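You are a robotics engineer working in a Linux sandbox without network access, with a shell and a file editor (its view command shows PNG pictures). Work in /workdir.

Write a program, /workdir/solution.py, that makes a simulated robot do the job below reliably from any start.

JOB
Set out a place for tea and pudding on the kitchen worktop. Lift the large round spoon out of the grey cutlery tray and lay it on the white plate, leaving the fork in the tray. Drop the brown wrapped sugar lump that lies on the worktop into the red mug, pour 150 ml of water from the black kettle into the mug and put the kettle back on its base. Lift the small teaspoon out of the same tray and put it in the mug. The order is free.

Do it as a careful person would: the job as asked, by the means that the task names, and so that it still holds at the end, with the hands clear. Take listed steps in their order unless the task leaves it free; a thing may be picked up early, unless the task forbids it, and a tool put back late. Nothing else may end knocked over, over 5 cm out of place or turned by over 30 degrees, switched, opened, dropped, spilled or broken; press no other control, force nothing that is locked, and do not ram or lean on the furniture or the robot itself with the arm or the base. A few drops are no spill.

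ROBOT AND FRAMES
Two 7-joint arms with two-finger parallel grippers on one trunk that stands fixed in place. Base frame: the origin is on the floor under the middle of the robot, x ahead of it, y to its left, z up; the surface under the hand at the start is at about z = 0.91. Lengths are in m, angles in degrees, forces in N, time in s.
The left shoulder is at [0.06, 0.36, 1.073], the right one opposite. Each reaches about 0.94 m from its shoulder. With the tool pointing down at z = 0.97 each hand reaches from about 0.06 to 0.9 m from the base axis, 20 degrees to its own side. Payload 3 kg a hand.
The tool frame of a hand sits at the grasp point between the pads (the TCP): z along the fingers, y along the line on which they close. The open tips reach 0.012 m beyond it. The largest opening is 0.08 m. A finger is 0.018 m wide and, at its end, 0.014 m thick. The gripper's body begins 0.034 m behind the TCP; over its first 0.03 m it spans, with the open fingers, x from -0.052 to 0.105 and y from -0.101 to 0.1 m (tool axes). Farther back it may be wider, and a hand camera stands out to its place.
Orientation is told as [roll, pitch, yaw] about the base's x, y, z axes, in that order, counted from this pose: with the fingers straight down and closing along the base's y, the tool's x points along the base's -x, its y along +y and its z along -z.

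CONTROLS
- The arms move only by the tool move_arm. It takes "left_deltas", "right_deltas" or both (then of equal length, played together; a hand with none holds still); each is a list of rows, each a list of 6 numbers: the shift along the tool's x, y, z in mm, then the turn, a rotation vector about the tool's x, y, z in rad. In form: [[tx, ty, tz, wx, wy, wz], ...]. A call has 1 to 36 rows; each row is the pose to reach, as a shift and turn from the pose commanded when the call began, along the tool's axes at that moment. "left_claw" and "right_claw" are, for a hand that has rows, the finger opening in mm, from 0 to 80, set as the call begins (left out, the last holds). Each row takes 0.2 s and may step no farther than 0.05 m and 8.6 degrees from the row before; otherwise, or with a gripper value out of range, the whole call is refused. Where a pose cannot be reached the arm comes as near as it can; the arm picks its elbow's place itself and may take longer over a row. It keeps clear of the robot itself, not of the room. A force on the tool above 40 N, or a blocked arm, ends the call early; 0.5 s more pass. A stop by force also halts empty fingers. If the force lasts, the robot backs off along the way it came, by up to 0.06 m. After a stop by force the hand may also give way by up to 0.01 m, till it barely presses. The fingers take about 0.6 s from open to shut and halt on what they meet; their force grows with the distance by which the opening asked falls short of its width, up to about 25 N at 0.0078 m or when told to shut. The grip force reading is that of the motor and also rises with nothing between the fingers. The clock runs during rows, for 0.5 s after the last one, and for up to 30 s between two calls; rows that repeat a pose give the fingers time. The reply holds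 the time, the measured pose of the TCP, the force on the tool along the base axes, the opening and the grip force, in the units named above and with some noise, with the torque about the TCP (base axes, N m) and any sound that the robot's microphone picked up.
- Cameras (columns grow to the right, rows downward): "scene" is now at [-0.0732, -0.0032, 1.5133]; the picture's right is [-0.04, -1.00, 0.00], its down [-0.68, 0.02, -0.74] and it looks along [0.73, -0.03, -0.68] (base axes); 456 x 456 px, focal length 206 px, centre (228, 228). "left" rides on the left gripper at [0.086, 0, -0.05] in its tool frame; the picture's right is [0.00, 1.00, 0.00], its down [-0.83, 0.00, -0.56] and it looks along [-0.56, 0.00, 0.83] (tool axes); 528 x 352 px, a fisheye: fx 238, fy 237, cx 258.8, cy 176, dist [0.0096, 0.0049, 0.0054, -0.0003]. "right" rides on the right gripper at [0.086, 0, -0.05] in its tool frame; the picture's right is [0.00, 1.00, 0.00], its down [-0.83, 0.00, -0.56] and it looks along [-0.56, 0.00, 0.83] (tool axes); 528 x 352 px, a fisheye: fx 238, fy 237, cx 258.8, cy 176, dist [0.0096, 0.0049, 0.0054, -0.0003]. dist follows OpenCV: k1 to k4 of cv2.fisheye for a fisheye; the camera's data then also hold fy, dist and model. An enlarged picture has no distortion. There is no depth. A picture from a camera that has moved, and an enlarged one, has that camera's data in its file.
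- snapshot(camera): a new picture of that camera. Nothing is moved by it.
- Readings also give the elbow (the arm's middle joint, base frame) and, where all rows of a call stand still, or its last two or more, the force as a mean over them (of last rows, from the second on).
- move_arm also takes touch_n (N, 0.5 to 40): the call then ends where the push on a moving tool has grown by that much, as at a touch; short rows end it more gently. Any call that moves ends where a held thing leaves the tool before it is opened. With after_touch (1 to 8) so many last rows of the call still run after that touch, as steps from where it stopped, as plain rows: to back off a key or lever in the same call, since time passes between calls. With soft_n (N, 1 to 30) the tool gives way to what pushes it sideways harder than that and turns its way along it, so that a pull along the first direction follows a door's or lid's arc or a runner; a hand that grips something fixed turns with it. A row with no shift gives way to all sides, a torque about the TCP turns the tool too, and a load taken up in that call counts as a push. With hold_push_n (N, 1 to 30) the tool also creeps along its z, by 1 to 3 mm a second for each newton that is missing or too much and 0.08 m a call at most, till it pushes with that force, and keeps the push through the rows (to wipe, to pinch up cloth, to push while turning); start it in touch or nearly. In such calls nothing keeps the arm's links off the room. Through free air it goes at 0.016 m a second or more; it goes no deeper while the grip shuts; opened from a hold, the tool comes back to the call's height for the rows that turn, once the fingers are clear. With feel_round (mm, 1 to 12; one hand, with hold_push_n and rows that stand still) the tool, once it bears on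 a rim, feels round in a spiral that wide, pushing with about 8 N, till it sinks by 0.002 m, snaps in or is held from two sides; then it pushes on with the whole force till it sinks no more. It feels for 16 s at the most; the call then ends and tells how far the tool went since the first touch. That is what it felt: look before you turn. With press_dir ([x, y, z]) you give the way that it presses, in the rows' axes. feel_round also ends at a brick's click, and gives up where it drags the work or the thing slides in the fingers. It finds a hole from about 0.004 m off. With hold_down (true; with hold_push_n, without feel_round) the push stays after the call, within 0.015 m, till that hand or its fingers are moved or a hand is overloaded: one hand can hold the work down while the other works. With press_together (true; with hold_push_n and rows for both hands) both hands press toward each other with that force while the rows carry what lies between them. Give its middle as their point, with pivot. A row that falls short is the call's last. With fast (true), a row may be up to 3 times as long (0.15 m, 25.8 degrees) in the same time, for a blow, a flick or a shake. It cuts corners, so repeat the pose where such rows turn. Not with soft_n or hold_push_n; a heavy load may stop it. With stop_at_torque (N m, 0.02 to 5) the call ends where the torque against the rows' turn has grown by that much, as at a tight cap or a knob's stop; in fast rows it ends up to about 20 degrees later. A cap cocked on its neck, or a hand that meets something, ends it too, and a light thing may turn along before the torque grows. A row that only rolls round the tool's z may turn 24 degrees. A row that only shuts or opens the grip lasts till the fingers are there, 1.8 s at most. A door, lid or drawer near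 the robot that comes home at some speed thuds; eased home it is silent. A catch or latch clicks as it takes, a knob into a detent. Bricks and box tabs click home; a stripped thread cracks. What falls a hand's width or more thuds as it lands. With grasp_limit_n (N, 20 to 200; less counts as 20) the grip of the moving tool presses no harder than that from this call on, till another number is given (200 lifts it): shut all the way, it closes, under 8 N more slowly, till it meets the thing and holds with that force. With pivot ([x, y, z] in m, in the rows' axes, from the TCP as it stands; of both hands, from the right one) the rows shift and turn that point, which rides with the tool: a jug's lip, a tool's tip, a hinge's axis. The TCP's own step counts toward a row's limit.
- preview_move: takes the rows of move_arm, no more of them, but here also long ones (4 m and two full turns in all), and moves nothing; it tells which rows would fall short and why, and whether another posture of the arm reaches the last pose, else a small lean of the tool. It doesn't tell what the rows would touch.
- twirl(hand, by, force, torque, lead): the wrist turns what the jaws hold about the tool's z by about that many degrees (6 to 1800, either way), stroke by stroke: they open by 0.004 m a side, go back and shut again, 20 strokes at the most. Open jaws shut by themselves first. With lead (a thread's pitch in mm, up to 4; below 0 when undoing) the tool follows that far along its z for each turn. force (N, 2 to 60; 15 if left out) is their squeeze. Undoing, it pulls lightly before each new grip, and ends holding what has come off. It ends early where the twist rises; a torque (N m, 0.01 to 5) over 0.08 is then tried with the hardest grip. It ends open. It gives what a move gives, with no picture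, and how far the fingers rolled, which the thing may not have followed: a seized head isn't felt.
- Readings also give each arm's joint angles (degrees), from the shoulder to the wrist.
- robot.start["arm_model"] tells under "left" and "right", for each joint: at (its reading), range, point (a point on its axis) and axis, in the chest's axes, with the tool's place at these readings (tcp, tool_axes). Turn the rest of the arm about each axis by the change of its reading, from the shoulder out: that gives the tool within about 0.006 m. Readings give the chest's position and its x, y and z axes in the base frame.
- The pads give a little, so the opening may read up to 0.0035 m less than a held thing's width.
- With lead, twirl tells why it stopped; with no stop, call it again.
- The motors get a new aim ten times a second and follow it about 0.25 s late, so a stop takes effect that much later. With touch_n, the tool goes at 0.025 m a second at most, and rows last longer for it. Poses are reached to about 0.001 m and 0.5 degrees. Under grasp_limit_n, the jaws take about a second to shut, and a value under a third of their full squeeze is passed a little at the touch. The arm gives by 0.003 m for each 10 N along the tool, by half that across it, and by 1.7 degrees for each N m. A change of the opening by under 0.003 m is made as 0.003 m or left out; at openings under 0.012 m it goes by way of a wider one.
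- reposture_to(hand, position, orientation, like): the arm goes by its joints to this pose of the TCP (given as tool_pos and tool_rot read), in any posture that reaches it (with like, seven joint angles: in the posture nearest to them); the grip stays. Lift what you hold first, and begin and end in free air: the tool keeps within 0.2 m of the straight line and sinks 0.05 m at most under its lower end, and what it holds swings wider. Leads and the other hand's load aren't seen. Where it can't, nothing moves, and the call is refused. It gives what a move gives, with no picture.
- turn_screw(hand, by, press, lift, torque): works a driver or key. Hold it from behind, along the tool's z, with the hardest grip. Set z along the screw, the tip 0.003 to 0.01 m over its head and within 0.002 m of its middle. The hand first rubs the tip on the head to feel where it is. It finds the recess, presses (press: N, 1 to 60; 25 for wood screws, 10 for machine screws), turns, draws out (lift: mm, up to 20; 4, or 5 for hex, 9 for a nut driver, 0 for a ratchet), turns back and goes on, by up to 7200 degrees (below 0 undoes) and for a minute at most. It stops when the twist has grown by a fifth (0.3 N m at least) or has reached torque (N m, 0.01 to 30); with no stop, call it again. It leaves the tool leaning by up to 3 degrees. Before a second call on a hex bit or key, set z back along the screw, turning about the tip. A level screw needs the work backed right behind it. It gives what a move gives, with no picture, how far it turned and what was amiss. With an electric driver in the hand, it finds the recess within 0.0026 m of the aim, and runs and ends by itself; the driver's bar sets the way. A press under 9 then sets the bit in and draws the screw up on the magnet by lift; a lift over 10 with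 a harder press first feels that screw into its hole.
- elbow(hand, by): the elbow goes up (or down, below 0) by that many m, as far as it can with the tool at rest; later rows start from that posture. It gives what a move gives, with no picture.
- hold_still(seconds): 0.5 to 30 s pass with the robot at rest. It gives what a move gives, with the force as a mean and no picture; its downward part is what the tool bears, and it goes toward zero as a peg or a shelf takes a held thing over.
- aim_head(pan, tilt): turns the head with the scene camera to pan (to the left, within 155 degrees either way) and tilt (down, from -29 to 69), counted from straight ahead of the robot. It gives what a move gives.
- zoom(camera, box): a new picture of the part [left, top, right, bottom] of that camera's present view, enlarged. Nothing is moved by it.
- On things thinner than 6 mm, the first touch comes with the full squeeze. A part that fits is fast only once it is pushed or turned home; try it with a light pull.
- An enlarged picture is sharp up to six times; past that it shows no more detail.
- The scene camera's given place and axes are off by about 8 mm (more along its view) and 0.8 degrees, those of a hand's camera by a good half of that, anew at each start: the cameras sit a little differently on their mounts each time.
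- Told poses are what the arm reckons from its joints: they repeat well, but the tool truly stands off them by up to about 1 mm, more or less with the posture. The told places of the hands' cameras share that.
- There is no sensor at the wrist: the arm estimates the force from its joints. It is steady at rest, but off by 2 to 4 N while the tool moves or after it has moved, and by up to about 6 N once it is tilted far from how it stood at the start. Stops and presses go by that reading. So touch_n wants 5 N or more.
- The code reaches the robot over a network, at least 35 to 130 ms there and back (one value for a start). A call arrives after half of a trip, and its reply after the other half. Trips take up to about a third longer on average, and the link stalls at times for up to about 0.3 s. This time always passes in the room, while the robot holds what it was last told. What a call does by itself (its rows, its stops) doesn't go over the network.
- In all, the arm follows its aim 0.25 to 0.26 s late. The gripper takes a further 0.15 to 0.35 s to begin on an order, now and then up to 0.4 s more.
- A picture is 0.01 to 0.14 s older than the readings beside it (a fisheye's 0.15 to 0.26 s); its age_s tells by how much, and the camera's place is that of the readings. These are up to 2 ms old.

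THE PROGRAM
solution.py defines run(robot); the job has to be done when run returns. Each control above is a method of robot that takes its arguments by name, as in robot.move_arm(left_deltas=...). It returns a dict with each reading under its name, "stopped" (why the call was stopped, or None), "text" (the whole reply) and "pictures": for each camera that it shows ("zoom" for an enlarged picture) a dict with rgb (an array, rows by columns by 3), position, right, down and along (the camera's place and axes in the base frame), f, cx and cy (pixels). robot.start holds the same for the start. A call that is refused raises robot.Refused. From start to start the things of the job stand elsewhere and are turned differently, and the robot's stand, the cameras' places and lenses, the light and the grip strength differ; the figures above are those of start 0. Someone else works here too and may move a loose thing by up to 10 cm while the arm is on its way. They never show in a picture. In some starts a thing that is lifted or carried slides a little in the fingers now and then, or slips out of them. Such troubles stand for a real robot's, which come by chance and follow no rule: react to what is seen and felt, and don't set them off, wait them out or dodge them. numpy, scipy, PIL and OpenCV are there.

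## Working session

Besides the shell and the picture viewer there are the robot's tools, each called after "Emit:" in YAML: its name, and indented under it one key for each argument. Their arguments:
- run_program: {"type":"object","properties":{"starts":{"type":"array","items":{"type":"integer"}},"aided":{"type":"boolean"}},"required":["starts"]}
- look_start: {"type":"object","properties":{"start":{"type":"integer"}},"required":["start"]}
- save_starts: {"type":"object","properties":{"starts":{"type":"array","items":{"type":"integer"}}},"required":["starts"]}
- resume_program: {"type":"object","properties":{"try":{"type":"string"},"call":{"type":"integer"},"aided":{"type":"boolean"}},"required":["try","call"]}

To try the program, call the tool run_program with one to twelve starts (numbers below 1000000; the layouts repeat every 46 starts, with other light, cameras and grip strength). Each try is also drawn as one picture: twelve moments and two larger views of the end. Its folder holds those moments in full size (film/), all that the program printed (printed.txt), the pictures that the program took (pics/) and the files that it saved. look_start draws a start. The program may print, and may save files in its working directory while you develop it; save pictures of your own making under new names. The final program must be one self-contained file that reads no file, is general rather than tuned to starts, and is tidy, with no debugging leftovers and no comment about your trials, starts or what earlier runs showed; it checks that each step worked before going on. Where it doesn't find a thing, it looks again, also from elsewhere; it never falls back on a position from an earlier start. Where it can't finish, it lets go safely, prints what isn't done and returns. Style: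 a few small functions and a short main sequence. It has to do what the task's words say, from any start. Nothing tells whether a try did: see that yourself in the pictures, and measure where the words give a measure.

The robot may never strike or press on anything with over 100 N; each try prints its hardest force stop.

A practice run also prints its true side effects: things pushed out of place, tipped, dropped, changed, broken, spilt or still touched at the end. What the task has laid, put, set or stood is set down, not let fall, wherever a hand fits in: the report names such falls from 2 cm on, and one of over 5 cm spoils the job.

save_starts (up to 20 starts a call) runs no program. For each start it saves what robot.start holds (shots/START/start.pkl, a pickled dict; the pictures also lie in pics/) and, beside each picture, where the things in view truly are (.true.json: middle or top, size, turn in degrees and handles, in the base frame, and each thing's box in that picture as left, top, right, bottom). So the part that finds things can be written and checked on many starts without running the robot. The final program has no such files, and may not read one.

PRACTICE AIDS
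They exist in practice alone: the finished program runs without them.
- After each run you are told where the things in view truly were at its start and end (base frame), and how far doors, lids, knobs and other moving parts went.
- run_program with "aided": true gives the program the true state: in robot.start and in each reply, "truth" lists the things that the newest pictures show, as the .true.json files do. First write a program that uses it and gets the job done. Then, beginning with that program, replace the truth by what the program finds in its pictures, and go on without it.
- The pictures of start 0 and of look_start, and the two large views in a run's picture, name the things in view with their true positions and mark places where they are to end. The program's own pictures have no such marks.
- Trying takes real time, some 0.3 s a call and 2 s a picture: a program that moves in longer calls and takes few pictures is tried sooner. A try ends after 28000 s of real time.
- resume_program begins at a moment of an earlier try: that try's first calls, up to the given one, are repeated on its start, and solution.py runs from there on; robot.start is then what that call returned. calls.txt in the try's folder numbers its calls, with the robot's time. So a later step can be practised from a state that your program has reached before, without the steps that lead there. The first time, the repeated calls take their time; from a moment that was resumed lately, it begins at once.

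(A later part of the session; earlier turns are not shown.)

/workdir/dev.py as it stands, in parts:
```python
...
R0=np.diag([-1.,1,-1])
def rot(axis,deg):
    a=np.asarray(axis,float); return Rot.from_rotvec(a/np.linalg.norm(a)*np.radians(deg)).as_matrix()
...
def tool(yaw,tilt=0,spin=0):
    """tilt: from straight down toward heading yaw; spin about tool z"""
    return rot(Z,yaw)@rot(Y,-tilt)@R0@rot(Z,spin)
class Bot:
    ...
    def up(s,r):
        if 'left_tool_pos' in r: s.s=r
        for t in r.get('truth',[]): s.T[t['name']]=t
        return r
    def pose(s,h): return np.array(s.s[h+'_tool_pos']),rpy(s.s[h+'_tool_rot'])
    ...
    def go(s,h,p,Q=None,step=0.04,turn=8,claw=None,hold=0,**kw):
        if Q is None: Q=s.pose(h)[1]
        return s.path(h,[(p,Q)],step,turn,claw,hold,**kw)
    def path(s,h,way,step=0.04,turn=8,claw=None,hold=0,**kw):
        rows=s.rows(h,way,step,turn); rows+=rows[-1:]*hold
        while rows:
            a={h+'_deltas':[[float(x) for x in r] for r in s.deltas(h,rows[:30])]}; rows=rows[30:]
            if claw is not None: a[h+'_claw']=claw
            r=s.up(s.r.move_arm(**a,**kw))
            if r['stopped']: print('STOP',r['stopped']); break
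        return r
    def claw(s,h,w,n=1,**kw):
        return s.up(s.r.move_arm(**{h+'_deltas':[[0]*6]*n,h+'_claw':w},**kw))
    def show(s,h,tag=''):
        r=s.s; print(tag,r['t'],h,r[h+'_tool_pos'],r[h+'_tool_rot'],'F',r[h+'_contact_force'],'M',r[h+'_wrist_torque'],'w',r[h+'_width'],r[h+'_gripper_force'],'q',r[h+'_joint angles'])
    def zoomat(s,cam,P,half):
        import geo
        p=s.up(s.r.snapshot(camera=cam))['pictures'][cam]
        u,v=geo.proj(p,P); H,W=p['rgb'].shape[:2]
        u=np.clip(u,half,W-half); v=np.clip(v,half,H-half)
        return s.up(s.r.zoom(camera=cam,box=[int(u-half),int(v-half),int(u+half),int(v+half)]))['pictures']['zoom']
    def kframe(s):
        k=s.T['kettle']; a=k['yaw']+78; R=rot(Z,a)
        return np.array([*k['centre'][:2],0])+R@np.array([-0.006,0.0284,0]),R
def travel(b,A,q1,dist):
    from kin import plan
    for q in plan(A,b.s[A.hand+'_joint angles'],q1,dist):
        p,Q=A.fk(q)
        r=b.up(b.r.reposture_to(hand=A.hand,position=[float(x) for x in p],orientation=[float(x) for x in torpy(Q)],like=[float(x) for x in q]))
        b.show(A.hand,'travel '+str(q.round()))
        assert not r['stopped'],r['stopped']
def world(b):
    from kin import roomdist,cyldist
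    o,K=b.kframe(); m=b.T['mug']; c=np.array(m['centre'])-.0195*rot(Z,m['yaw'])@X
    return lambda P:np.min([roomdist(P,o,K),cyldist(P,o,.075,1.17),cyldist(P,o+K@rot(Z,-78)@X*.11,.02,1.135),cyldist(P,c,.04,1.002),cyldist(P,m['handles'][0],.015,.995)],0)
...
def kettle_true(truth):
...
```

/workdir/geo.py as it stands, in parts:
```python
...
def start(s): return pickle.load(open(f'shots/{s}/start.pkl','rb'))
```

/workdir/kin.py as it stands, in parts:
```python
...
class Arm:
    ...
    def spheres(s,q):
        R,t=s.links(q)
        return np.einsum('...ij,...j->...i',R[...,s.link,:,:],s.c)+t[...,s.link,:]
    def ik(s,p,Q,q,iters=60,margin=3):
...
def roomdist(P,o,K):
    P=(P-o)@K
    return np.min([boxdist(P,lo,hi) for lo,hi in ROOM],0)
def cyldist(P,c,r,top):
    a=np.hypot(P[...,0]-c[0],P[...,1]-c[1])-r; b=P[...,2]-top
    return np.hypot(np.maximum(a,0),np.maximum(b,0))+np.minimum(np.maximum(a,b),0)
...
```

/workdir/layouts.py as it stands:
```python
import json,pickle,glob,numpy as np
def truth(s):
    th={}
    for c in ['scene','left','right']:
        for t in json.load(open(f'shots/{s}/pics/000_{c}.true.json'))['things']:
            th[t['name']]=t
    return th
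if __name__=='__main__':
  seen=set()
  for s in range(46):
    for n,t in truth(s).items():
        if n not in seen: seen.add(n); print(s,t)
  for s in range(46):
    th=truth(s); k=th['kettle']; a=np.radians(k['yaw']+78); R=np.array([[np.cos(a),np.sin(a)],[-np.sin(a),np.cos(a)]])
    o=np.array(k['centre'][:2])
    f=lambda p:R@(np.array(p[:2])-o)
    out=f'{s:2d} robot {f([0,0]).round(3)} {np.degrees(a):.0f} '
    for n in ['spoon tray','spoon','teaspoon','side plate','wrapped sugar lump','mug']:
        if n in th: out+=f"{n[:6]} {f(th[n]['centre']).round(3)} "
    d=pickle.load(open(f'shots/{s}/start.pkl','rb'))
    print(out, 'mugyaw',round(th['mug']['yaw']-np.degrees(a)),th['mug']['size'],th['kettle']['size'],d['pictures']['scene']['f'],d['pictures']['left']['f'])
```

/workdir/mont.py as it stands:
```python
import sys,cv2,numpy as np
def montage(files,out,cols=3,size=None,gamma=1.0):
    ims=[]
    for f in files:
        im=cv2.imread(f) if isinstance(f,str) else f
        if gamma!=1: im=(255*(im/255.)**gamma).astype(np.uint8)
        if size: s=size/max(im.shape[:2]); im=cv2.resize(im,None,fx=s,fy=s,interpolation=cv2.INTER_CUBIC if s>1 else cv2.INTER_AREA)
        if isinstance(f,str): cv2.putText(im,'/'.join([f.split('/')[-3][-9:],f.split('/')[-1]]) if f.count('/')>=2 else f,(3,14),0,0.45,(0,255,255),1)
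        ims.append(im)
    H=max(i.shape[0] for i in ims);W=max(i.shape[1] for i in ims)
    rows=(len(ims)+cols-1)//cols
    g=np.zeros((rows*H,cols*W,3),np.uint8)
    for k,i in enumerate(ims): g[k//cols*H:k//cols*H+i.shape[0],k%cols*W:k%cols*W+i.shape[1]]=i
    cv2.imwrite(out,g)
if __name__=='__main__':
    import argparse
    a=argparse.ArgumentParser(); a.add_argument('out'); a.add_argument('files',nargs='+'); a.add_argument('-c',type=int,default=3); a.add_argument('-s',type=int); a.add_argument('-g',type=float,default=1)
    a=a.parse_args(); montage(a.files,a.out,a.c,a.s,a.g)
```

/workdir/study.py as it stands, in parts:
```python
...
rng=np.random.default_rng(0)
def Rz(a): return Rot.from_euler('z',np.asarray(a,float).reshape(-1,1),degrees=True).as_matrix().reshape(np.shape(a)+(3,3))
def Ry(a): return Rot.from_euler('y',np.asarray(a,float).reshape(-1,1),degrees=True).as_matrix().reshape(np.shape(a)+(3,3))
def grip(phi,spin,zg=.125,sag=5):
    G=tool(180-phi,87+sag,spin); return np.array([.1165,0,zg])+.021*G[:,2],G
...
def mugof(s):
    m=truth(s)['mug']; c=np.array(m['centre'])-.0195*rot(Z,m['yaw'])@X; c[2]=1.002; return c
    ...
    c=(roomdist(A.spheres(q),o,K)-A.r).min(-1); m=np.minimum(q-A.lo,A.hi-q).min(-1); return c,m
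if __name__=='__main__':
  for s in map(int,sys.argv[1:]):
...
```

View /workdir/runs/014_start15/film.png

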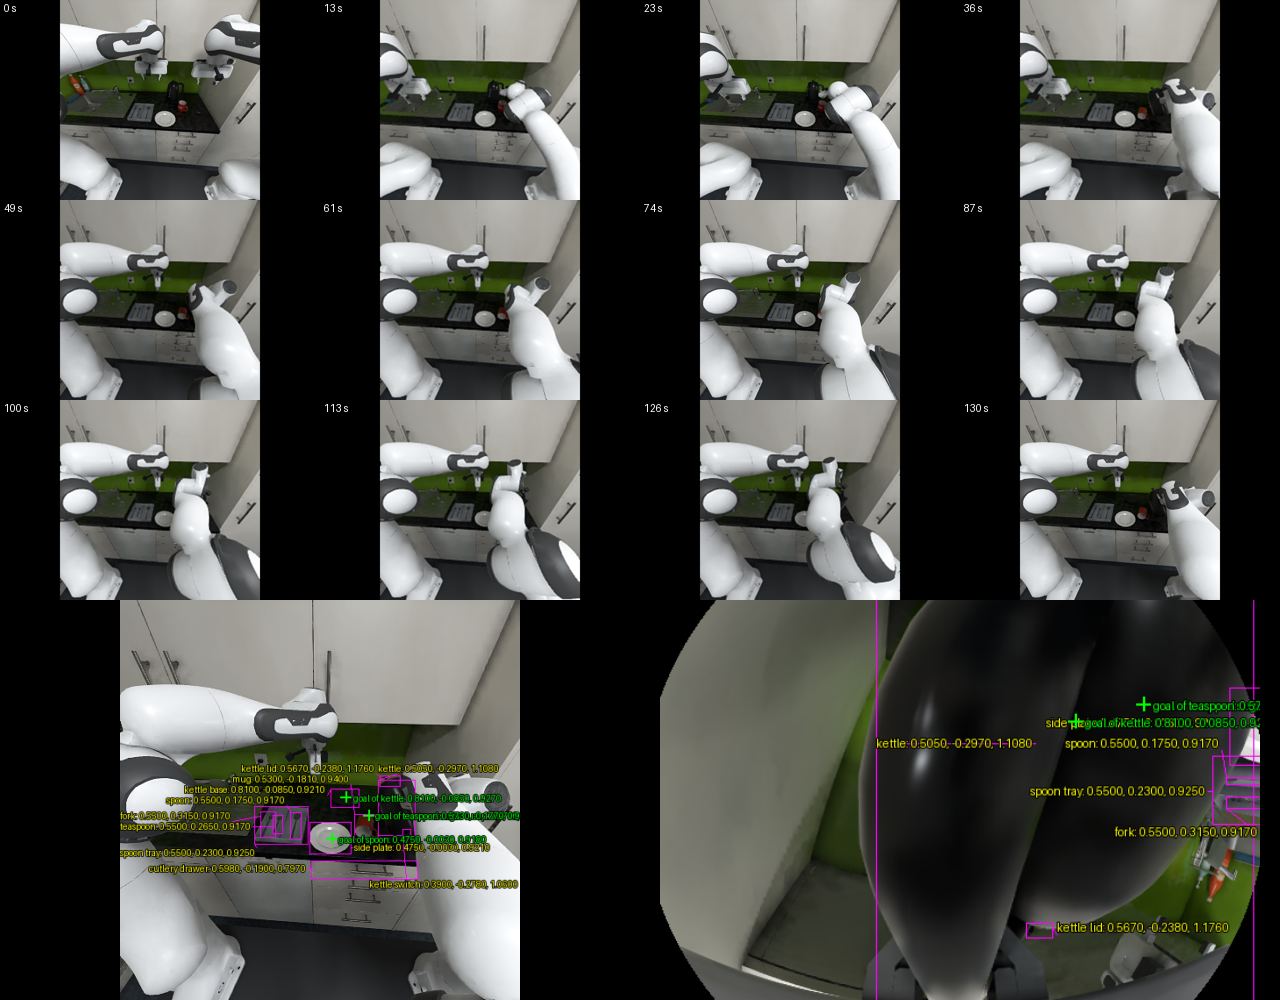

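```bash
cd /workdir; cut -c1-250 runs/014_start15/printed.txt | head -40
```

```text
via [102. -29. -74. 133. 135.  18. -51.] 0.0051112121811309405
travel [102. -29. -74. 133. 135.  18. -51.] 6.9 right [0.5694, -0.097, 1.0995] [75.9, 27.4, -45.1] F [2.0, -0.3, 0.0] M [0.03, 0.05, 0.23] w 0.0802 0.1 q [102.3, -29.8, -74.1, 133.1, 136.6, 17.3, -52.9]
travel [  58.   44.  -65.  112.  146.   73. -124.] 9.7 right [0.789, -0.2391, 1.0533] [2.3, -87.2, 38.9] F [1.1, 0.1, 1.9] M [-0.09, 0.2, 0.18] w 0.0802 0.1 q [55.7, 41.1, -61.8, 111.9, 144.4, 71.8, -125.6]
shut tcp in kettle [ 98.8   9.4 121.9] tool z [31.6 -3.2] roll -0.0 tilt [0.1 0. ] w 0.0 20.0 F [1.7, -2.9, 1.9] [-0.08, 0.2, 0.17] [59.3, 42.0, -59.9, 109.6, 146.9, 67.2, -126.3]
0.03 tcp in kettle [ 98.9  10.4 132.4] tool z [35.2  2.1] roll 1.3 tilt [ 6.  -2.1] w 0.0 23.3 F [1.4, 0.2, -11.6] [-0.79, 0.02, 0.02] [61.0, 39.0, -62.0, 109.1, 143.5, 64.0, -124.5]
0.06 tcp in kettle [ 98.9  10.8 132.8] tool z [35.4  2.3] roll 1.2 tilt [ 3.9 -2. ] w 0.0 24.0 F [1.4, 0.8, -10.3] [-0.88, 0.09, 0.02] [62.8, 37.0, -64.3, 108.9, 143.3, 63.4, -122.7]
[-1000.  -1000.  -1000.  -1000.  -1000.  -1000.  -1000.  -1000.     26.5    26.5    14.9     0.6   -14.7   -39.3   -62.9   -81.6] [ 1.   1.   1.   1.   1.   1.   1.   1.   1.  10.9 11.2 11.6 11.9 12.2 12.5 12.9]
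45.0 [ 151.1   51.5 -139.6  158.    89.9   17.8  -88.6] [ 111.4   54.4 -110.8  118.3   27.    60.4  -53.1]
over tcp in kettle [ 99.8  10.4 134.6] tool z [35.9  2.9] roll 1.2 tilt [40.7 -0.4] w 0.0 23.5 F [1.9, 1.6, -13.0] [-0.34, 0.16, -0.04] [142.6, 58.2, -133.9, 158.2, 93.1, 26.0, -87.6]
STOP stopped in row 13 (left hand): the arm was blocked; the commanded pose is now the measured one
 40.5 left [0.5581, 0.0758, 1.2093] [0.0, 0.3, -81.2] F [0.3, -0.3, -2.4] M [0.13, -0.03, 0.01] w 0.0802 0.1 q [40.6, 2.2, -11.1, 95.4, 0.2, 82.6, -51.7]
50 df [-0.03, -0.01, -0.02] tcp in kettle [ 99.8   9.9 135. ] tool z [35.7  1. ] roll -1.8 tilt [47.1 -1.5] w 0.0 20.4 F [0.7, 1.3, -9.5] [-0.21, 0.29, -0.03] [137.7, 57.5, -128.5, 154.7, 79.7, 28.4, -78.1]
[] {'name': 'mug', 'centre': [0.53, -0.181, 0.94], 'size': [0.117, 0.078, 0.092], 'yaw': -107.0, 'tilt': 89, 'foot_top_z': [0.876, 1.003], 'handles': [[0.511, -0.223, 0.915]]}
55 df [0.15, 0.15, 0.17] tcp in kettle [ 99.7  10.  135. ] tool z [35.9  1. ] roll -1.8 tilt [52.3 -1.3] w 0.0 20.3 F [0.7, 0.4, -9.7] [-0.08, 0.21, -0.06] [134.7, 57.8, -125.2, 152.5, 73.8, 30.3, -74.3]
[] {'name': 'mug', 'centre': [0.53, -0.181, 0.94], 'size': [0.117, 0.078, 0.092], 'yaw': -107.0, 'tilt': 89, 'foot_top_z': [0.876, 1.003], 'handles': [[0.511, -0.223, 0.915]]}
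60 df [0.08, 0.06, 0.07] tcp in kettle [ 99.7  10.2 134.9] tool z [35.4  1. ] roll -1.9 tilt [57.1 -1. ] w 0.0 20.0 F [0.5, -0.4, -11.0] [-0.01, -0.08, 0.06] [131.2, 58.2, -121.8, 149.8, 68.4, 32.6, -70.1]
[] {'name': 'mug', 'centre': [0.53, -0.181, 0.94], 'size': [0.117, 0.078, 0.092], 'yaw': -107.0, 'tilt': 89, 'foot_top_z': [0.876, 1.003], 'handles': [[0.511, -0.223, 0.915]]}
64 df [-0.24, -0.26, -0.26] tcp in kettle [ 99.2  10.1 135.5] tool z [33.8 -1. ] roll -3.9 tilt [58.6  0.3] w 0.0 20.0 F [1.3, 1.1, -12.0] [-0.09, -0.04, -0.02] [128.4, 58.3, -119.2, 147.4, 64.4, 34.5, -68.2]
[] {'name': 'mug', 'centre': [0.53, -0.181, 0.94], 'size': [0.117, 0.078, 0.092], 'yaw': -107.0, 'tilt': 89, 'foot_top_z': [0.876, 1.003], 'handles': [[0.511, -0.223, 0.915]]}
68 df [0.3, 0.39, 0.42] tcp in kettle [ 99.7  10.1 135.8] tool z [34.8 -2.8] roll -4.1 tilt [60.8 -0.1] w 0.0 20.3 F [0.2, 1.1, -10.5] [-0.05, 0.02, -0.17] [126.0, 59.7, -118.4, 144.6, 59.4, 38.4, -64.8]
[] {'name': 'mug', 'centre': [0.53, -0.181, 0.94], 'size': [0.117, 0.078, 0.092], 'yaw': -107.0, 'tilt': 89, 'foot_top_z': [0.876, 1.003], 'handles': [[0.511, -0.223, 0.915]]}
72 df [-0.19, -0.2, -0.19] tcp in kettle [ 99.9  10.  135.3] tool z [36.3 -5.3] roll -4.6 tilt [62.4 -0.6] w 0.0 19.9 F [0.8, 1.4, -12.5] [-0.14, -0.09, -0.19] [123.6, 60.4, -118.0, 141.2, 54.8, 42.2, -63.4]
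[] {'name': 'mug', 'centre': [0.53, -0.181, 0.94], 'size': [0.117, 0.078, 0.092], 'yaw': -107.0, 'tilt': 89, 'foot_top_z': [0.876, 1.003], 'handles': [[0.511, -0.223, 0.915]]}
75 df [-0.11, -0.12, -0.1] tcp in kettle [ 99.9  10.4 135.4] tool z [36.  -5.5] roll -4.5 tilt [65.2 -0.4] w 0.0 19.8 F [0.8, 0.3, -12.3] [0.01, -0.09, -0.1] [121.7, 60.7, -117.5, 138.4, 51.6, 45.1, -62.1]
[] {'name': 'mug', 'centre': [0.53, -0.181, 0.94], 'size': [0.117, 0.078, 0.092], 'yaw': -107.0, 'tilt': 89, 'foot_top_z': [0.876, 1.003], 'handles': [[0.511, -0.223, 0.915]]}
78 df [-0.04, -0.02, -0.03] tcp in kettle [ 99.5  10.4 135.2] tool z [36.2 -5.5] roll -4.5 tilt [68.4 -0.6] w 0.0 20.1 F [0.3, 2.0, -12.3] [-0.01, -0.26, -0.2] [119.8, 61.1, -116.9, 135.7, 48.3, 48.1, -60.9]
[] {'name': 'mug', 'centre': [0.53, -0.181, 0.94], 'size': [0.117, 0.078, 0.092], 'yaw': -107.0, 'tilt': 89, 'foot_top_z': [0.876, 1.003], 'handles': [[0.511, -0.223, 0.915]]}
81 df [0.01, 0.01, 0.01] tcp in kettle [ 99.9  10.  135.3] tool z [36.3 -5.8] roll -4.5 tilt [71.1 -0.6] w 0.0 20.0 F [-0.4, 1.0, -12.2] [0.13, -0.26, -0.13] [117.9, 61.2, -116.2, 132.8, 45.5, 50.8, -59.9]
[] {'name': 'mug', 'centre': [0.53, -0.181, 0.94], 'size': [0.117, 0.078, 0.092], 'yaw': -107.0, 'tilt': 89, 'foot_top_z': [0.876, 1.003], 'handles': [[0.511, -0.223, 0.915]]}
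84 df [0.06, 0.05, 0.09] tcp in kettle [ 99.8  10.1 135.3] tool z [36.6 -5.7] roll -4.6 tilt [74.2 -0.8] w 0.0 20.0 F [0.5, 1.6, -11.7] [0.13, -0.29, -0.17] [116.1, 60.9, -115.5, 129.7, 42.8, 53.3, -59.7]
[] {'name': 'mug', 'centre': [0.53, -0.181, 0.94], 'size': [0.117, 0.078, 0.092], 'yaw': -107.0, 'tilt': 89, 'foot_top_z': [0.876, 1.003], 'handles': [[0.511, -0.223, 0.915]]}
87 df [-0.01, 0.02, 0.03] tcp in kettle [ 99.6  10.  134.7] tool z [36.4 -5.6] roll -4.4 tilt [77.1 -0.9] w 0.0 20.3 F [0.1, 2.7, -11.2] [-0.05, -0.34, -0.18] [114.2, 60.7, -114.6, 126.6, 40.3, 56.2, -59.0]
[] {'name': 'mug', 'centre': [0.53, -0.181, 0.94], 'size': [0.117, 0.078, 0.092], 'yaw': -107.0, 'tilt': 89, 'foot_top_z': [0.876, 1.003], 'handles': [[0.511, -0.223, 0.915]]}
90 df [0.01, 0.06, 0.07] tcp in kettle [ 99.5  10.  135.1] tool z [36.7 -5.9] roll -4.6 tilt [80.3 -1. ] w 0.0 20.5 F [0.0, 0.5, -10.9] [0.21, -0.42, -0.13] [111.7, 60.9, -113.3, 122.9, 37.3, 59.4, -57.8]
[] {'name': 'mug', 'centre': [0.53, -0.181, 0.94], 'size': [0.117, 0.078, 0.092], 'yaw': -107.0, 'tilt': 89, 'foot_top_z': [0.876, 1.003], 'handles': [[0.511, -0.223, 0.915]]}
93 df [0.21, 0.2, 0.16] tcp in kettle [ 99.6  10.7 135.1] tool z [36.2 -6. ] roll -4.4 tilt [82.8 -0.8] w 0.0 20.4 F [0.0, 0.5, -10.8] [0.28, -0.46, -0.11] [110.3, 60.3, -112.4, 120.2, 35.5, 61.3, -58.1]
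[] {'name': 'mug', 'centre': [0.53, -0.181, 0.94], 'size': [0.117, 0.078, 0.092], 'yaw': -107.0, 'tilt': 89, 'foot_top_z': [0.876, 1.003], 'handles': [[0.511, -0.223, 0.915]]}
back tcp in kettle [ 99.5  10.4 138.7] tool z [35.7  0.7] roll -1.3 tilt [37.8 -1. ] w 0.0 20.5 F [1.9, 1.3, -12.1] [-0.34, 0.21, -0.12] [141.7, 59.3, -133.6, 158.3, 92.7, 27.6, -87.0]
```

```bash
cd /workdir; ls runs/014_start15/pics/*.png | tr '\n' ' '; python3 mont.py mine/m.png $(ls runs/014_start15/pics/*_left.png | tail -4 | head -3) $(ls runs/014_start15/pics/*_zoom.png | tail -4 | head -3) -c 3 -g 0.6
```

```text
runs/014_start15/pics/000_left.png runs/014_start15/pics/000_right.png runs/014_start15/pics/000_scene.png runs/014_start15/pics/014_scene.png runs/014_start15/pics/023_left.png runs/014_start15/pics/024_zoom.png runs/014_start15/pics/035_scene.png runs/014_start15/pics/036_zoom.png runs/014_start15/pics/042_left.png runs/014_start15/pics/043_zoom.png runs/014_start15/pics/049_left.png runs/014_start15/pics/050_zoom.png runs/014_start15/pics/056_left.png runs/014_start15/pics/057_zoom.png runs/014_start15/pics/058_scene.png runs/014_start15/pics/059_zoom.png runs/014_start15/pics/065_left.png runs/014_start15/pics/066_zoom.png runs/014_start15/pics/072_left.png runs/014_start15/pics/073_zoom.png runs/014_start15/pics/079_left.png runs/014_start15/pics/080_zoom.png runs/014_start15/pics/086_left.png runs/014_start15/pics/087_zoom.png runs/014_start15/pics/093_left.png runs/014_start15/pics/094_zoom.png runs/014_start15/pics/100_left.png runs/014_start15/pics/101_zoom.png runs/014_start15/pics/107_left.png runs/014_start15/pics/108_zoom.png runs/014_start15/pics/114_left.png runs/014_start15/pics/115_zoom.png runs/014_start15/pics/116_scene.png runs/014_start15/pics/117_zoom.png runs/014_start15/pics/119_left.png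 runs/014_start15/pics/120_zoom.png 
```

View /workdir/mine/m.png

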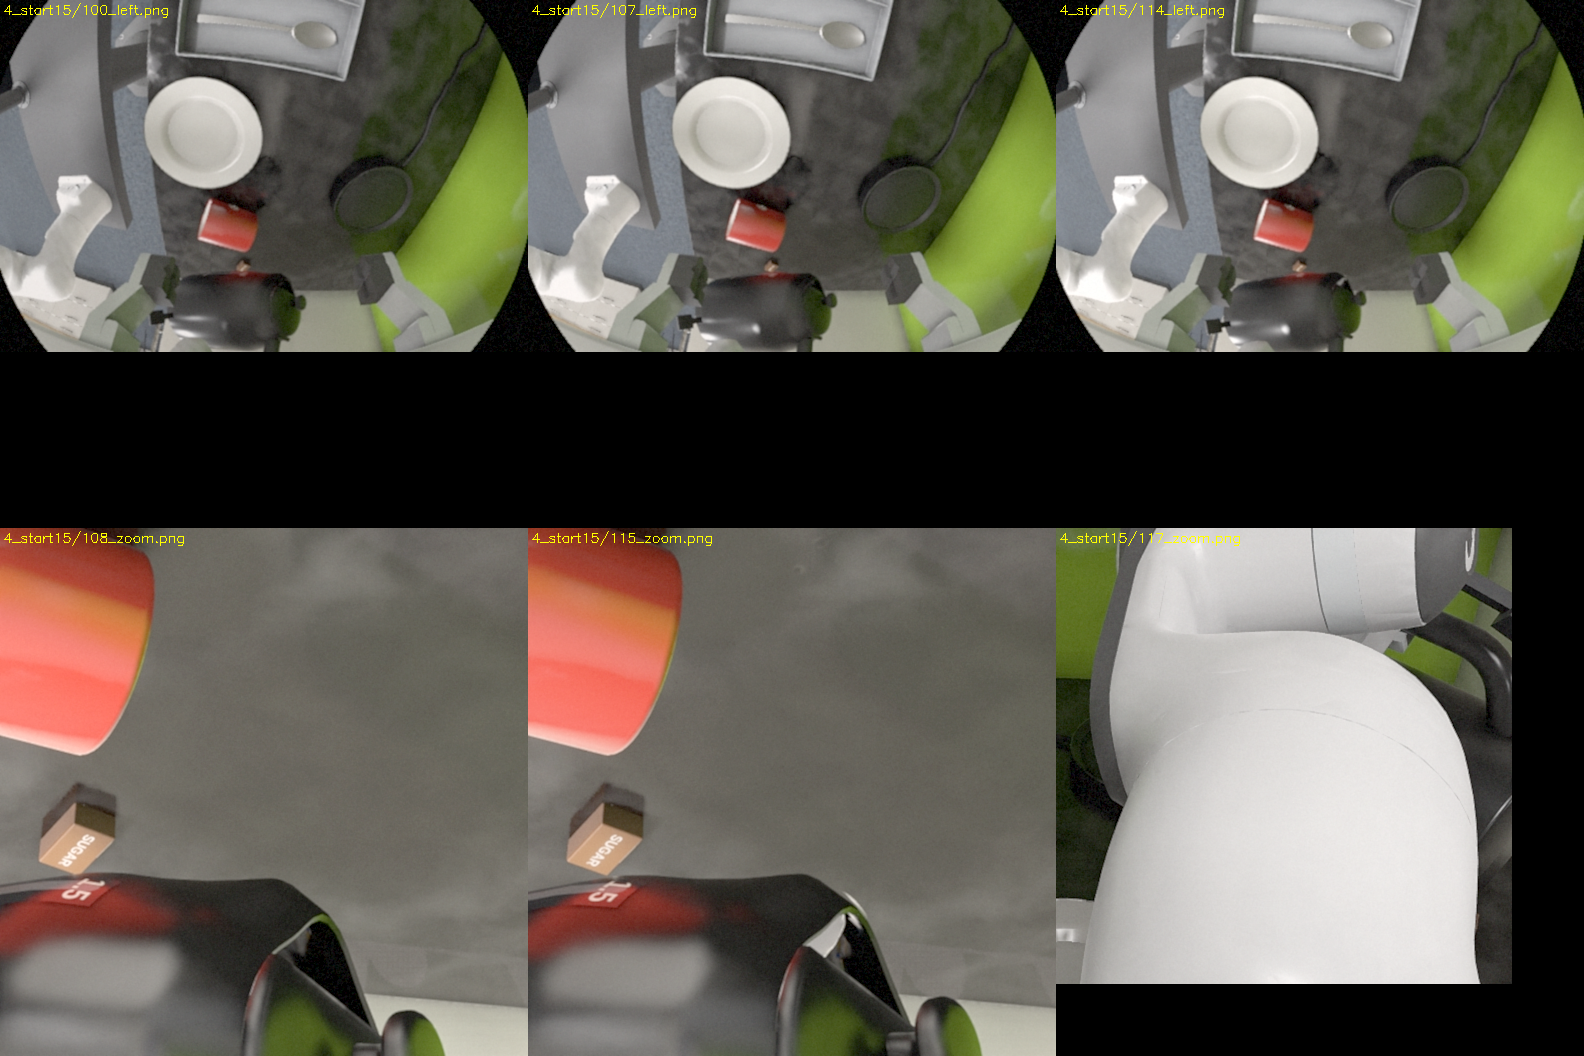

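```bash
cd /workdir; cat > study4.py <<'EOF'
from study import *
ang=np.radians(np.arange(0,360,45))
KP=np.array([(r*np.cos(a),r*np.sin(a),z) for r,z in ((.074,0),(.072,.075),(.07,.15),(.05,.208)) for a in ang]+[(-.009,0,.24),(.054,-.093,.022)])
def trial(s,hand,spin,ths,phi,mug=None,N=400,H=(-100,-10)):
    st=start(s); o,K=kframe(s); A=Arm(st,hand); mug=mugof(s) if mug is None else mug
    g,G=grip(phi,spin,.155,0); x0=o+[0,0,.926]
    th=rng.uniform(*ths,N); h0=th+phi; R0=K@Rz(h0+180)
    q,e=A.ik(x0+R0@g,R0@G,np.array([30,30,0,100,-110,50,-30.])+rng.normal(0,1,(N,7))*[30,15,30,15,15,10,10],iters=30,margin=8)
    ok=e<1e-3; q,h0,R0=q[ok],h0[ok],R0[ok]; N=len(q)
    if not N: return 'none'
    hh=rng.uniform(*H,N); via=rng.uniform([-.15,-.05,0],[0,.05,.05],(N,3))@K.T
    dist=lambda P:np.minimum(roomdist(P,o,K),cyldist(P,mug,.04,1.002)+.01)
    L0=x0+R0@lip+[0,0,.04]
    def at(L,h,t):
        R=K@Rz(h+180)@Ry(-t+0*h); return L-R@lip,R
    d=(K@Rz(hh))[:,:,0]
    end=lambda t:mug-d*np.interp(t,[45,70],[.06,.015])+[0,0,np.interp(t,[45,70,85],[.11,.05,.035])]
    poses=[at(L0+(end(45)-L0)*u+via*np.sin(np.pi*u),h0+(hh-h0)*u,45*u**2) for u in np.linspace(0,1,14)]+[at(end(t),hh,t) for t in range(53,108,9)]
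    c=np.full(N,1.); m=np.full(N,99.); Q=[]; W=[]
    for x,R in poses:
        q,e=A.ik(x+R@g,R@G,q,iters=4,margin=1)
        D=np.concatenate([dist(A.spheres(q))-A.r,dist(x[:,None]+KP@np.swapaxes(R,-1,-2))+.01],-1); W.append(D)
        c=np.minimum(c,np.where(e>3e-3,-1,D.min(-1))); m=np.minimum(m,np.minimum(q-A.lo,A.hi-q).min(-1)); Q.append(q)
    Q=np.array(Q); W=np.array(W)
    sc=np.minimum(c,.04)+np.minimum(m,25)*.001*(c>0); i=sc.argmax()
    return f'{c[i]:.3f} m {m[i]:.0f} th {h0[i]-phi:.0f} h {hh[i]:.0f} {Q[0,i].round().astype(int)} {Q[13,i].round().astype(int)} {Q[-1,i].round().astype(int)} ok {((c>.015)&(m>8)).sum()}/{N} {[int(x) for x in np.unravel_index(W[:,i].argmin(),W[:,i].shape)]}'
if __name__=='__main__':
  for s in range(46):
    o,K=kframe(s)
    print(s,(K.T@-o)[:2],(K.T@(mugof(s)-o))[:2],trial(s,'right',180,(-45,10),float(sys.argv[1])))
EOF
time python3 study4.py -30
```

```text
0 [-0.86   0.035] [-0.166 -0.257] 0.001 m 47 th -4 h -94 [  39   33   -7   86 -117   41  -49] [ 37  25  -4  76 -49  80 -57] [ 14  -1  -9 112  22  37 -91] ok 0/330 [20, 29]
1 [-0.71   0.085] [-0.203 -0.127] 0.017 m 32 th -13 h -81 [  35   12    7  116 -112   62  -47] [ 42  -3  13 112 -50  81 -46] [ 46 -34 -26 142  -3  36 -74] ok 99/400 [19, 36]
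2 [-0.86   0.135] [-0.167 -0.216] 0.007 m 35 th -15 h -82 [  -5   36   44   94 -129   64  -60] [-24  11  58 102 -62  69 -56] [ -46    0   43  109   32   47 -114] ok 0/397 [19, 36]
3 [-0.86  -0.065] [-0.154 -0.302] -0.041 m 26 th 1 h -100 [  50   43  -18   71 -105   35  -55] [ 41  52 -12  32 -41  97 -64] [ 16   2  -6 110  12  34 -74] ok 0/222 [20, 29]
4 [-0.76   0.135] [-0.254 -0.128] 0.043 m 29 th -8 h -98 [  32   11    1  116 -123   51  -42] [ 38   5   9 101 -48  90 -41] [ 35 -37 -22 145 -13  34 -56] ok 245/400 [15, 36]
5 [-0.76   0.335] [-0.213 -0.318] -0.057 m 28 th -36 h -100 [  10   13   13  116 -110   66  -49] [  6 -17  -6 129 -57  53 -63] [  26  -17  -57  118   18   51 -118] ok 0/285 [20, 29]
6 [-0.96   0.135] [-0.383 -0.302] none
7 [-0.91  -0.015] [-0.245 -0.214] 0.042 m 45 th -8 h -89 [  23   52   21   59 -119   51  -69] [ 18  32  37  70 -67  94 -50] [-26  -4  40 115  23  36 -88] ok 56/216 [20, 29]
8 [-0.81   0.035] [-0.177 -0.28 ] -0.019 m 43 th -8 h -100 [  18   28   24   96 -121   58  -54] [ 12  20  28  84 -58  89 -47] [ -5 -12   8 125  22  34 -87] ok 0/384 [20, 29]
9 [-0.71   0.285] [-0.369 -0.137] 0.049 m 14 th -24 h -98 [  16    1   10  130 -117   59  -42] [ 29 -38  15 143 -40  84 -47] [ 27 -83 -32 160 -28  65 -63] ok 49/332 [16, 57]
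10 [-0.86   0.035] [-0.113 -0.237] -0.026 m 19 th -35 h -88 [ 45  72 -21  25 -69  71 -85] [ 41  30 -11  69 -45  75 -64] [  9   9  -4  99  25  42 -97] ok 0/317 [19, 15]
11 [-0.86   0.035] [-0.335 -0.274] -0.013 m 31 th -24 h -100 [  30   48   15   64 -107   69  -69] [ 20   3  22 104 -50  87 -42] [ 22 -33 -15 143   1  34 -71] ok 0/329 [20, 29]
12 [-0.66   0.135] [-0.259 -0.148] 0.049 m 20 th -39 h -74 [ 47  20  -1 106 -90  85 -54] [ 60 -29   4 137 -48  83 -45] [ 57 -71 -38 154 -32  57 -62] ok 166/399 [16, 57]
13 [-0.76   0.235] [-0.349 -0.16 ] 0.049 m 22 th -35 h -92 [ 42  19 -12 107 -99  66 -52] [ 55 -30  -7 137 -52  86 -42] [ 48 -77 -42 152 -41  62 -55] ok 131/353 [16, 57]
14 [-0.76   0.135] [-0.394 -0.108] 0.049 m 19 th -3 h -65 [  51   10  -22  118 -129   44  -35] [ 77 -32  -1 139 -49  87 -42] [ 71 -80 -39 155 -39  64 -56] ok 250/399 [16, 57]
15 [-0.81   0.085] [-0.18  -0.088] 0.008 m 47 th -42 h -64 [ 36  52   9  58 -96  85 -71] [ 31   0  17 110 -54  63 -58] [  25   -6  -10  115   31   47 -115] ok 0/400 [19, 36]
16 [-0.86  -0.065] [-0.193 -0.199] 0.012 m 40 th -4 h -72 [  22   48   29   69 -124   56  -67] [ 15  22  42  86 -65  81 -54] [ -26    2   44  109   25   41 -101] ok 0/221 [19, 36]
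17 [-0.76   0.235] [-0.285 -0.335] -0.074 m 25 th -15 h -100 [   6    8   20  122 -125   53  -41] [  8 -28   4 138 -52  62 -58] [ 23 -43 -47 137  -8  48 -94] ok 0/356 [20, 29]
18 [-0.86   0.035] [-0.337 -0.138] 0.047 m 35 th -5 h -91 [  29   33    5   86 -119   46  -52] [ 41  14  15  90 -51  93 -42] [ 35 -27 -12 139  -1  32 -63] ok 252/310 [9, 41]
19 [-0.86   0.035] [-0.169 -0.187] 0.007 m 38 th -31 h -74 [  26   61   32   47 -118   81  -78] [ -8  20  58  94 -68  78 -54] [ -61    5   72  108   23   43 -105] ok 0/322 [19, 36]
20 [-0.86  -0.015] [-0.223 -0.28 ] -0.019 m 36 th 8 h -100 [  45   34  -16   83 -128   29  -37] [ 48  25 -13  75 -44  86 -53] [ 36 -12 -26 124   4  31 -70] ok 0/272 [20, 29]
21 [-0.71   0.085] [-0.318 -0.14 ] 0.040 m 21 th -22 h -66 [  52   18   -9  108 -100   67  -51] [ 72 -27   0 135 -49  83 -44] [ 69 -70 -39 153 -34  56 -60] ok 255/399 [20, 12]
22 [-0.81   0.085] [-0.371 -0.277] -0.016 m 21 th -11 h -99 [  30   24    5  100 -117   53  -50] [ 35 -15   8 124 -47  85 -42] [ 34 -58 -31 153 -25  46 -57] ok 0/399 [20, 29]
23 [-0.91  -0.015] [-0.286 -0.278] -0.017 m 40 th 2 h -100 [  23   45   15   68 -124   40  -59] [ 22  25  22  76 -57  94 -47] [  3 -13   6 126  16  32 -78] ok 0/226 [20, 29]
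24 [-0.81   0.085] [-0.329 -0.089] 0.049 m 30 th -34 h -92 [  17   46   36   76 -115   87  -67] [  7  17  58  94 -58 102 -34] [ 10 -34  13 144  20  35 -75] ok 260/399 [16, 57]
25 [-0.86  -0.065] [-0.109 -0.295] -0.038 m 21 th 2 h -93 [  25   42   19   74 -123   47  -60] [ 30  56  25  27 -71  98 -67] [-42  18  57  99  -7  37 -70] ok 0/228 [20, 29]
26 [-0.86   0.035] [-0.217 -0.09 ] 0.026 m 57 th -16 h -84 [  33   40    5   75 -107   57  -62] [ 38  32  18  65 -58  92 -53] [  5  -3  16 115  18  34 -82] ok 118/315 [19, 36]
27 [-0.71   0.085] [-0.259 -0.087] 0.041 m 25 th -26 h -97 [  19   24   30  105 -106   81  -55] [ 20  15  44  91 -53 104 -32] [ 19 -39   7 149   6  35 -58] ok 172/400 [15, 36]
28 [-0.86   0.035] [-0.186 -0.11 ] 0.010 m 30 th 7 h -61 [  35   28   -6   91 -134   33  -36] [ 45   6   2 103 -54  60 -62] [  26    4  -11  104   33   50 -117] ok 0/334 [19, 36]
29 [-0.81   0.085] [-0.349 -0.14 ] 0.049 m 26 th -10 h -76 [  32   23    3  100 -118   51  -48] [ 46 -14  13 123 -48  79 -46] [ 51 -47 -31 148 -13  41 -71] ok 310/400 [16, 57]
30 [-0.86  -0.065] [-0.353 -0.332] -0.049 m 29 th -18 h -100 [  35   65   23   38 -112   67  -80] [ 12   7  37 100 -51  93 -39] [ 15 -34  -3 145   7  34 -70] ok 0/221 [20, 29]
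31 [-0.66   0.235] [-0.191 -0.325] -0.064 m 28 th -30 h -100 [  -7    3   45  129 -105   73  -47] [ -5 -30  17 139 -45  58 -62] [  13  -40  -38  139    1   47 -101] ok 0/374 [20, 29]
32 [-0.81   0.085] [-0.336 -0.254] 0.007 m 25 th -39 h -100 [ 41  46  -2  66 -90  78 -68] [ 45  -7  -2 116 -49  87 -41] [ 41 -52 -35 149 -29  43 -52] ok 0/400 [20, 29]
33 [-0.81   0.085] [-0.15  -0.219] 0.005 m 55 th -13 h -88 [  67   31  -40   97 -102   41  -46] [ 70  14 -39  96 -44  68 -59] [ 67 -14 -59 119   8  37 -89] ok 0/399 [19, 15]
34 [-0.86  -0.015] [-0.214 -0.141] 0.024 m 41 th 4 h -84 [  38   34   -5   83 -123   36  -47] [ 47  31   4  67 -52  88 -55] [ 20  -2   1 115  17  34 -83] ok 111/289 [19, 36]
35 [-0.86   0.035] [-0.264 -0.291] -0.030 m 27 th 7 h -100 [  25   28    5   91 -137   34  -38] [ 29  11   7  94 -51  84 -47] [ 24 -20 -20 132   7  33 -78] ok 0/328 [20, 29]
36 [-0.81   0.285] [-0.226 -0.334] -0.074 m 33 th -14 h -99 [  38   12  -22  115 -131   42  -33] [ 37 -12 -31 122 -61  60 -59] [ 52 -32 -72 117  -8  47 -97] ok 0/304 [20, 29]
37 [-0.86  -0.015] [-0.234 -0.098] 0.040 m 44 th 1 h -86 [  50   37  -21   80 -113   33  -47] [ 57  41  -7  50 -45  94 -58] [ 34  -3  -8 116  10  32 -71] ok 119/280 [19, 36]
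38 [-0.81   0.085] [-0.214 -0.153] 0.024 m 46 th -30 h -84 [  25   39   20   80 -107   77  -63] [ 18   7  29 101 -54  79 -49] [ 15 -16  -3 128  24  37 -96] ok 201/399 [19, 36]
39 [-0.86   0.035] [-0.177 -0.143] 0.008 m 31 th -33 h -66 [ 39  64   2  37 -92  74 -80] [ 32   8  12 101 -55  63 -60] [  12    3    0  105   32   48 -114] ok 0/326 [19, 36]
40 [-0.71   0.085] [-0.222 -0.12 ] 0.030 m 29 th -12 h -85 [  28   12   14  117 -113   63  -47] [ 35   0  22 108 -49  86 -43] [ 38 -36 -18 145  -2  35 -70] ok 193/400 [20, 36]
41 [-0.86  -0.015] [-0.225 -0.116] 0.032 m 33 th 4 h -86 [  17   35   22   85 -131   43  -53] [ 34  41  34  54 -70 102 -52] [-22  -4  46 115  17  33 -78] ok 116/277 [19, 36]
42 [-0.71   0.185] [-0.271 -0.325] -0.064 m 26 th -34 h -100 [ 36  16   3 111 -99  75 -52] [ 33 -30  -6 139 -55  76 -50] [ 33 -64 -47 145 -32  55 -71] ok 0/386 [20, 29]
43 [-0.86  -0.015] [-0.233 -0.203] 0.038 m 37 th 6 h -86 [  36   33   -4   84 -127   34  -44] [ 42  20   5  83 -52  84 -51] [ 27  -9 -10 122  17  34 -85] ok 98/266 [19, 36]
44 [-0.86  -0.015] [-0.208 -0.156] 0.020 m 51 th -16 h -83 [ 46  48 -12  64 -93  53 -66] [ 50  27  -3  72 -49  83 -56] [ 27  -2  -8 114  19  35 -86] ok 90/270 [19, 36]
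45 [-0.96   0.334] [-0.335 -0.336] none
real	0m14.918s
user	0m14.793s
sys	0m0.200s
```

```bash
cd /workdir; cat > solution.py <<'EOF'
import sys; sys.path.insert(0,'/workdir')
from dev import *
from kin import *
from study import Rz,Ry,lip
from study4 import KP
np.set_printoptions(suppress=True,precision=1,linewidth=200)
def run(robot):
    b=Bot(robot); o,K=b.kframe(); h='right'; rng=np.random.default_rng(0)
    k=lambda *p:o+K@np.array(p)
    A=Arm(robot.start,'right'); dist=world(b)
    bar=lambda a,zg:k(*(rot(Z,a)@X*(.1165-(zg-1.049)*.07)+[0,0,zg]))
    def kt(tag=''):
        t=kettle_true(b.s['truth']); p,Q=b.pose(h)
        if t is None: print(tag,'unseen'); return
        x,R=t; g=R.T@(p-x); G=R.T@Q
        print(tag,'t',b.s['t'],'x',(x-k(0,0,.926))*1000,'tcp',g*1000,'tool z',np.degrees([np.arctan2(G[1,2],-G[0,2]),np.arcsin(G[2,2])]),'roll',np.degrees(np.arcsin(G[2,1])).round(1),'tilt',np.degrees([np.arctan2(R[2,0],R[2,2]),np.arcsin(R[2,1])]),'w',b.s[h+'_width'],'F',b.s[h+'_contact_force'])
        return t
    m=b.T['mug']; mug=np.array(m['centre'])-.0195*rot(Z,m['yaw'])@X; mug[2]=1.002
    b.go('left',[0.25,0.5,1.25],tool(0))
    Q=K@tool(41,85,180); p=bar(-78,1.075)
    q,e=A.ik(p-0.06*Q[:,2],Q,[30,30,-30,100,130,60,40])
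    travel(b,A,q,dist)
    b.claw(h,42); b.go(h,p,Q,step=.01); b.claw(h,30); b.up(robot.snapshot(camera='right'))
    b.path(h,[(bar(a,1.075)+Q[:,2]*np.interp(-a,[78,93],[0,.021]),Q) for a in np.linspace(-78,-93,4)]); kt('93'); b.claw(h,10,3)
    for a0 in range(-93,-165,-19):
        b.path(h,[(bar(a,1.075)+Q[:,2]*.021,Q) for a in np.linspace(a0,a0-19,4)[1:]]); kt(a0-19)
    b.claw(h,36,3); b.go(h,bar(-169,1.075)-.07*Q[:,2],Q,step=.01); kt('free')
    x,R=kettle_true(b.s['truth']); a1=np.degrees(np.arctan2(R[1,0],R[0,0])); print('az',a1)
    th=-15; zg=1.05; Q=K@tool(th,87,180); p=x+R@[.1165,0,zg-.926]
    q,e=A.ik(p-0.07*Q[:,2],Q,[30,25,5,100,-115,55,-50]); print(q,e)
    dist=lambda P:np.min([roomdist(P,o,K),cyldist(P,o,.075,1.17),cyldist(P,p,.02,1.135),cyldist(P,mug,.07,1.002),cyldist(P,k(-.26,.2,0),.27,.95)],0)
    b.go(h,b.pose(h)[0]+[-.05,0,.06]); travel(b,A,q,dist); b.claw(h,44)
    b.go(h,p+.021*Q[:,2],Q,step=.01); b.claw(h,10,3); kt('cage')
    a2=th-30-180
    for a0 in np.linspace(a1,a2,4)[:-1]:
        b.path(h,[(bar(a,zg)+Q[:,2]*.021,Q) for a in np.linspace(a0,a0+(a2-a1)/3,4)[1:]]); kt(round(a0+(a2-a1)/3))
    b.claw(h,0,5); kt('shut'); p=b.pose(h)[0]
    for dz in (.03,.06):
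        b.go(h,p+[0,0,dz],Q,step=.005,hold=2); x,R=kt(dz)
    p,Q=b.pose(h); g=R.T@(p-x); G=R.T@Q; L0=x+R@lip; h0=np.degrees(np.arctan2(-R[1,0],-R[0,0]))
    N=200; hh=rng.uniform(-120,-30,N); via=rng.uniform([-.15,-.05,0],[0,.05,.05],(N,3))@K.T
    dist=lambda P:np.minimum(roomdist(P,o,K),cyldist(P,mug,.04,1.002)+.01)
    def at(L,h,t):
        R=K@Rz(h+180)@Ry(-t+0*h); return L-R@lip,R
    d=(K@Rz(hh))[:,:,0]
    end=lambda t:mug-d*np.interp(t,[45,70],[.06,.015])+[0,0,np.interp(t,[45,70,85],[.13,.06,.035])]
    poses=[at(L0+(end(45)-L0)*u+via*np.sin(np.pi*u),h0+(hh-h0)*u,45*u**2) for u in np.linspace(0,1,14)[1:]]
    c=np.full(N,1.); m=np.full(N,99.); q=np.tile(b.s[h+'_joint angles'],(N,1))
    for x,R in poses+[at(end(t),hh,t) for t in range(53,110,8)]:
        q,e=A.ik(x+R@g,R@G,q,iters=4,margin=1)
        D=np.concatenate([dist(A.spheres(q))-A.r,dist(x[:,None]+KP@np.swapaxes(R,-1,-2))+.01],-1)
        c=np.minimum(c,np.where(e>3e-3,-1,D.min(-1))); m=np.minimum(m,np.minimum(q-A.lo,A.hi-q).min(-1))
    i=(np.minimum(c,.04)+np.minimum(m,25)*.001*(c>0)).argmax(); print('plan',c[i],m[i],hh[i],q[i]); assert c[i]>.01
    tcp=lambda x,R:(x[i]+R[i]@g,R[i]@G)
    b.path(h,[tcp(*p) for p in poses],step=.02,turn=3); kt('over')
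    for t in (55,62,68,72):
        b.path(h,[tcp(*at(end(t),hh,t))],step=.01,turn=2,hold=2); x,R=kt(t)
        p,Q=b.pose(h); g=R.T@(p-x); G=R.T@Q
    b.zoomat(h,mug,50)
    for t in np.arange(72,100,2):
        b.path(h,[tcp(*at(end(t),hh,t))],step=.01,turn=2,hold=0); f0=b.s[h+'_contact_force'][2]
        fs=[b.up(robot.hold_still(seconds=.5))[h+'_mean force'][2]-f0 for _ in range(5)]
        kt(f'{t} df {np.round(fs,2).tolist()}'); print([l for l in b.s['text'].split('\n') if ':' not in l or 'sound' in l], {k:v for k,v in b.T['mug'].items() if k not in 'centre size yaw tilt foot_top_z handles box name'})
        if t>=76: b.zoomat(h,mug,50)
    b.path(h,[tcp(*at(end(t),hh,t)) for t in (85,70,55,45)],step=.02,turn=4); kt('back')
    b.zoomat(h,mug,50); b.zoomat('scene',mug,40)
EOF
```

```text
(no output)
```

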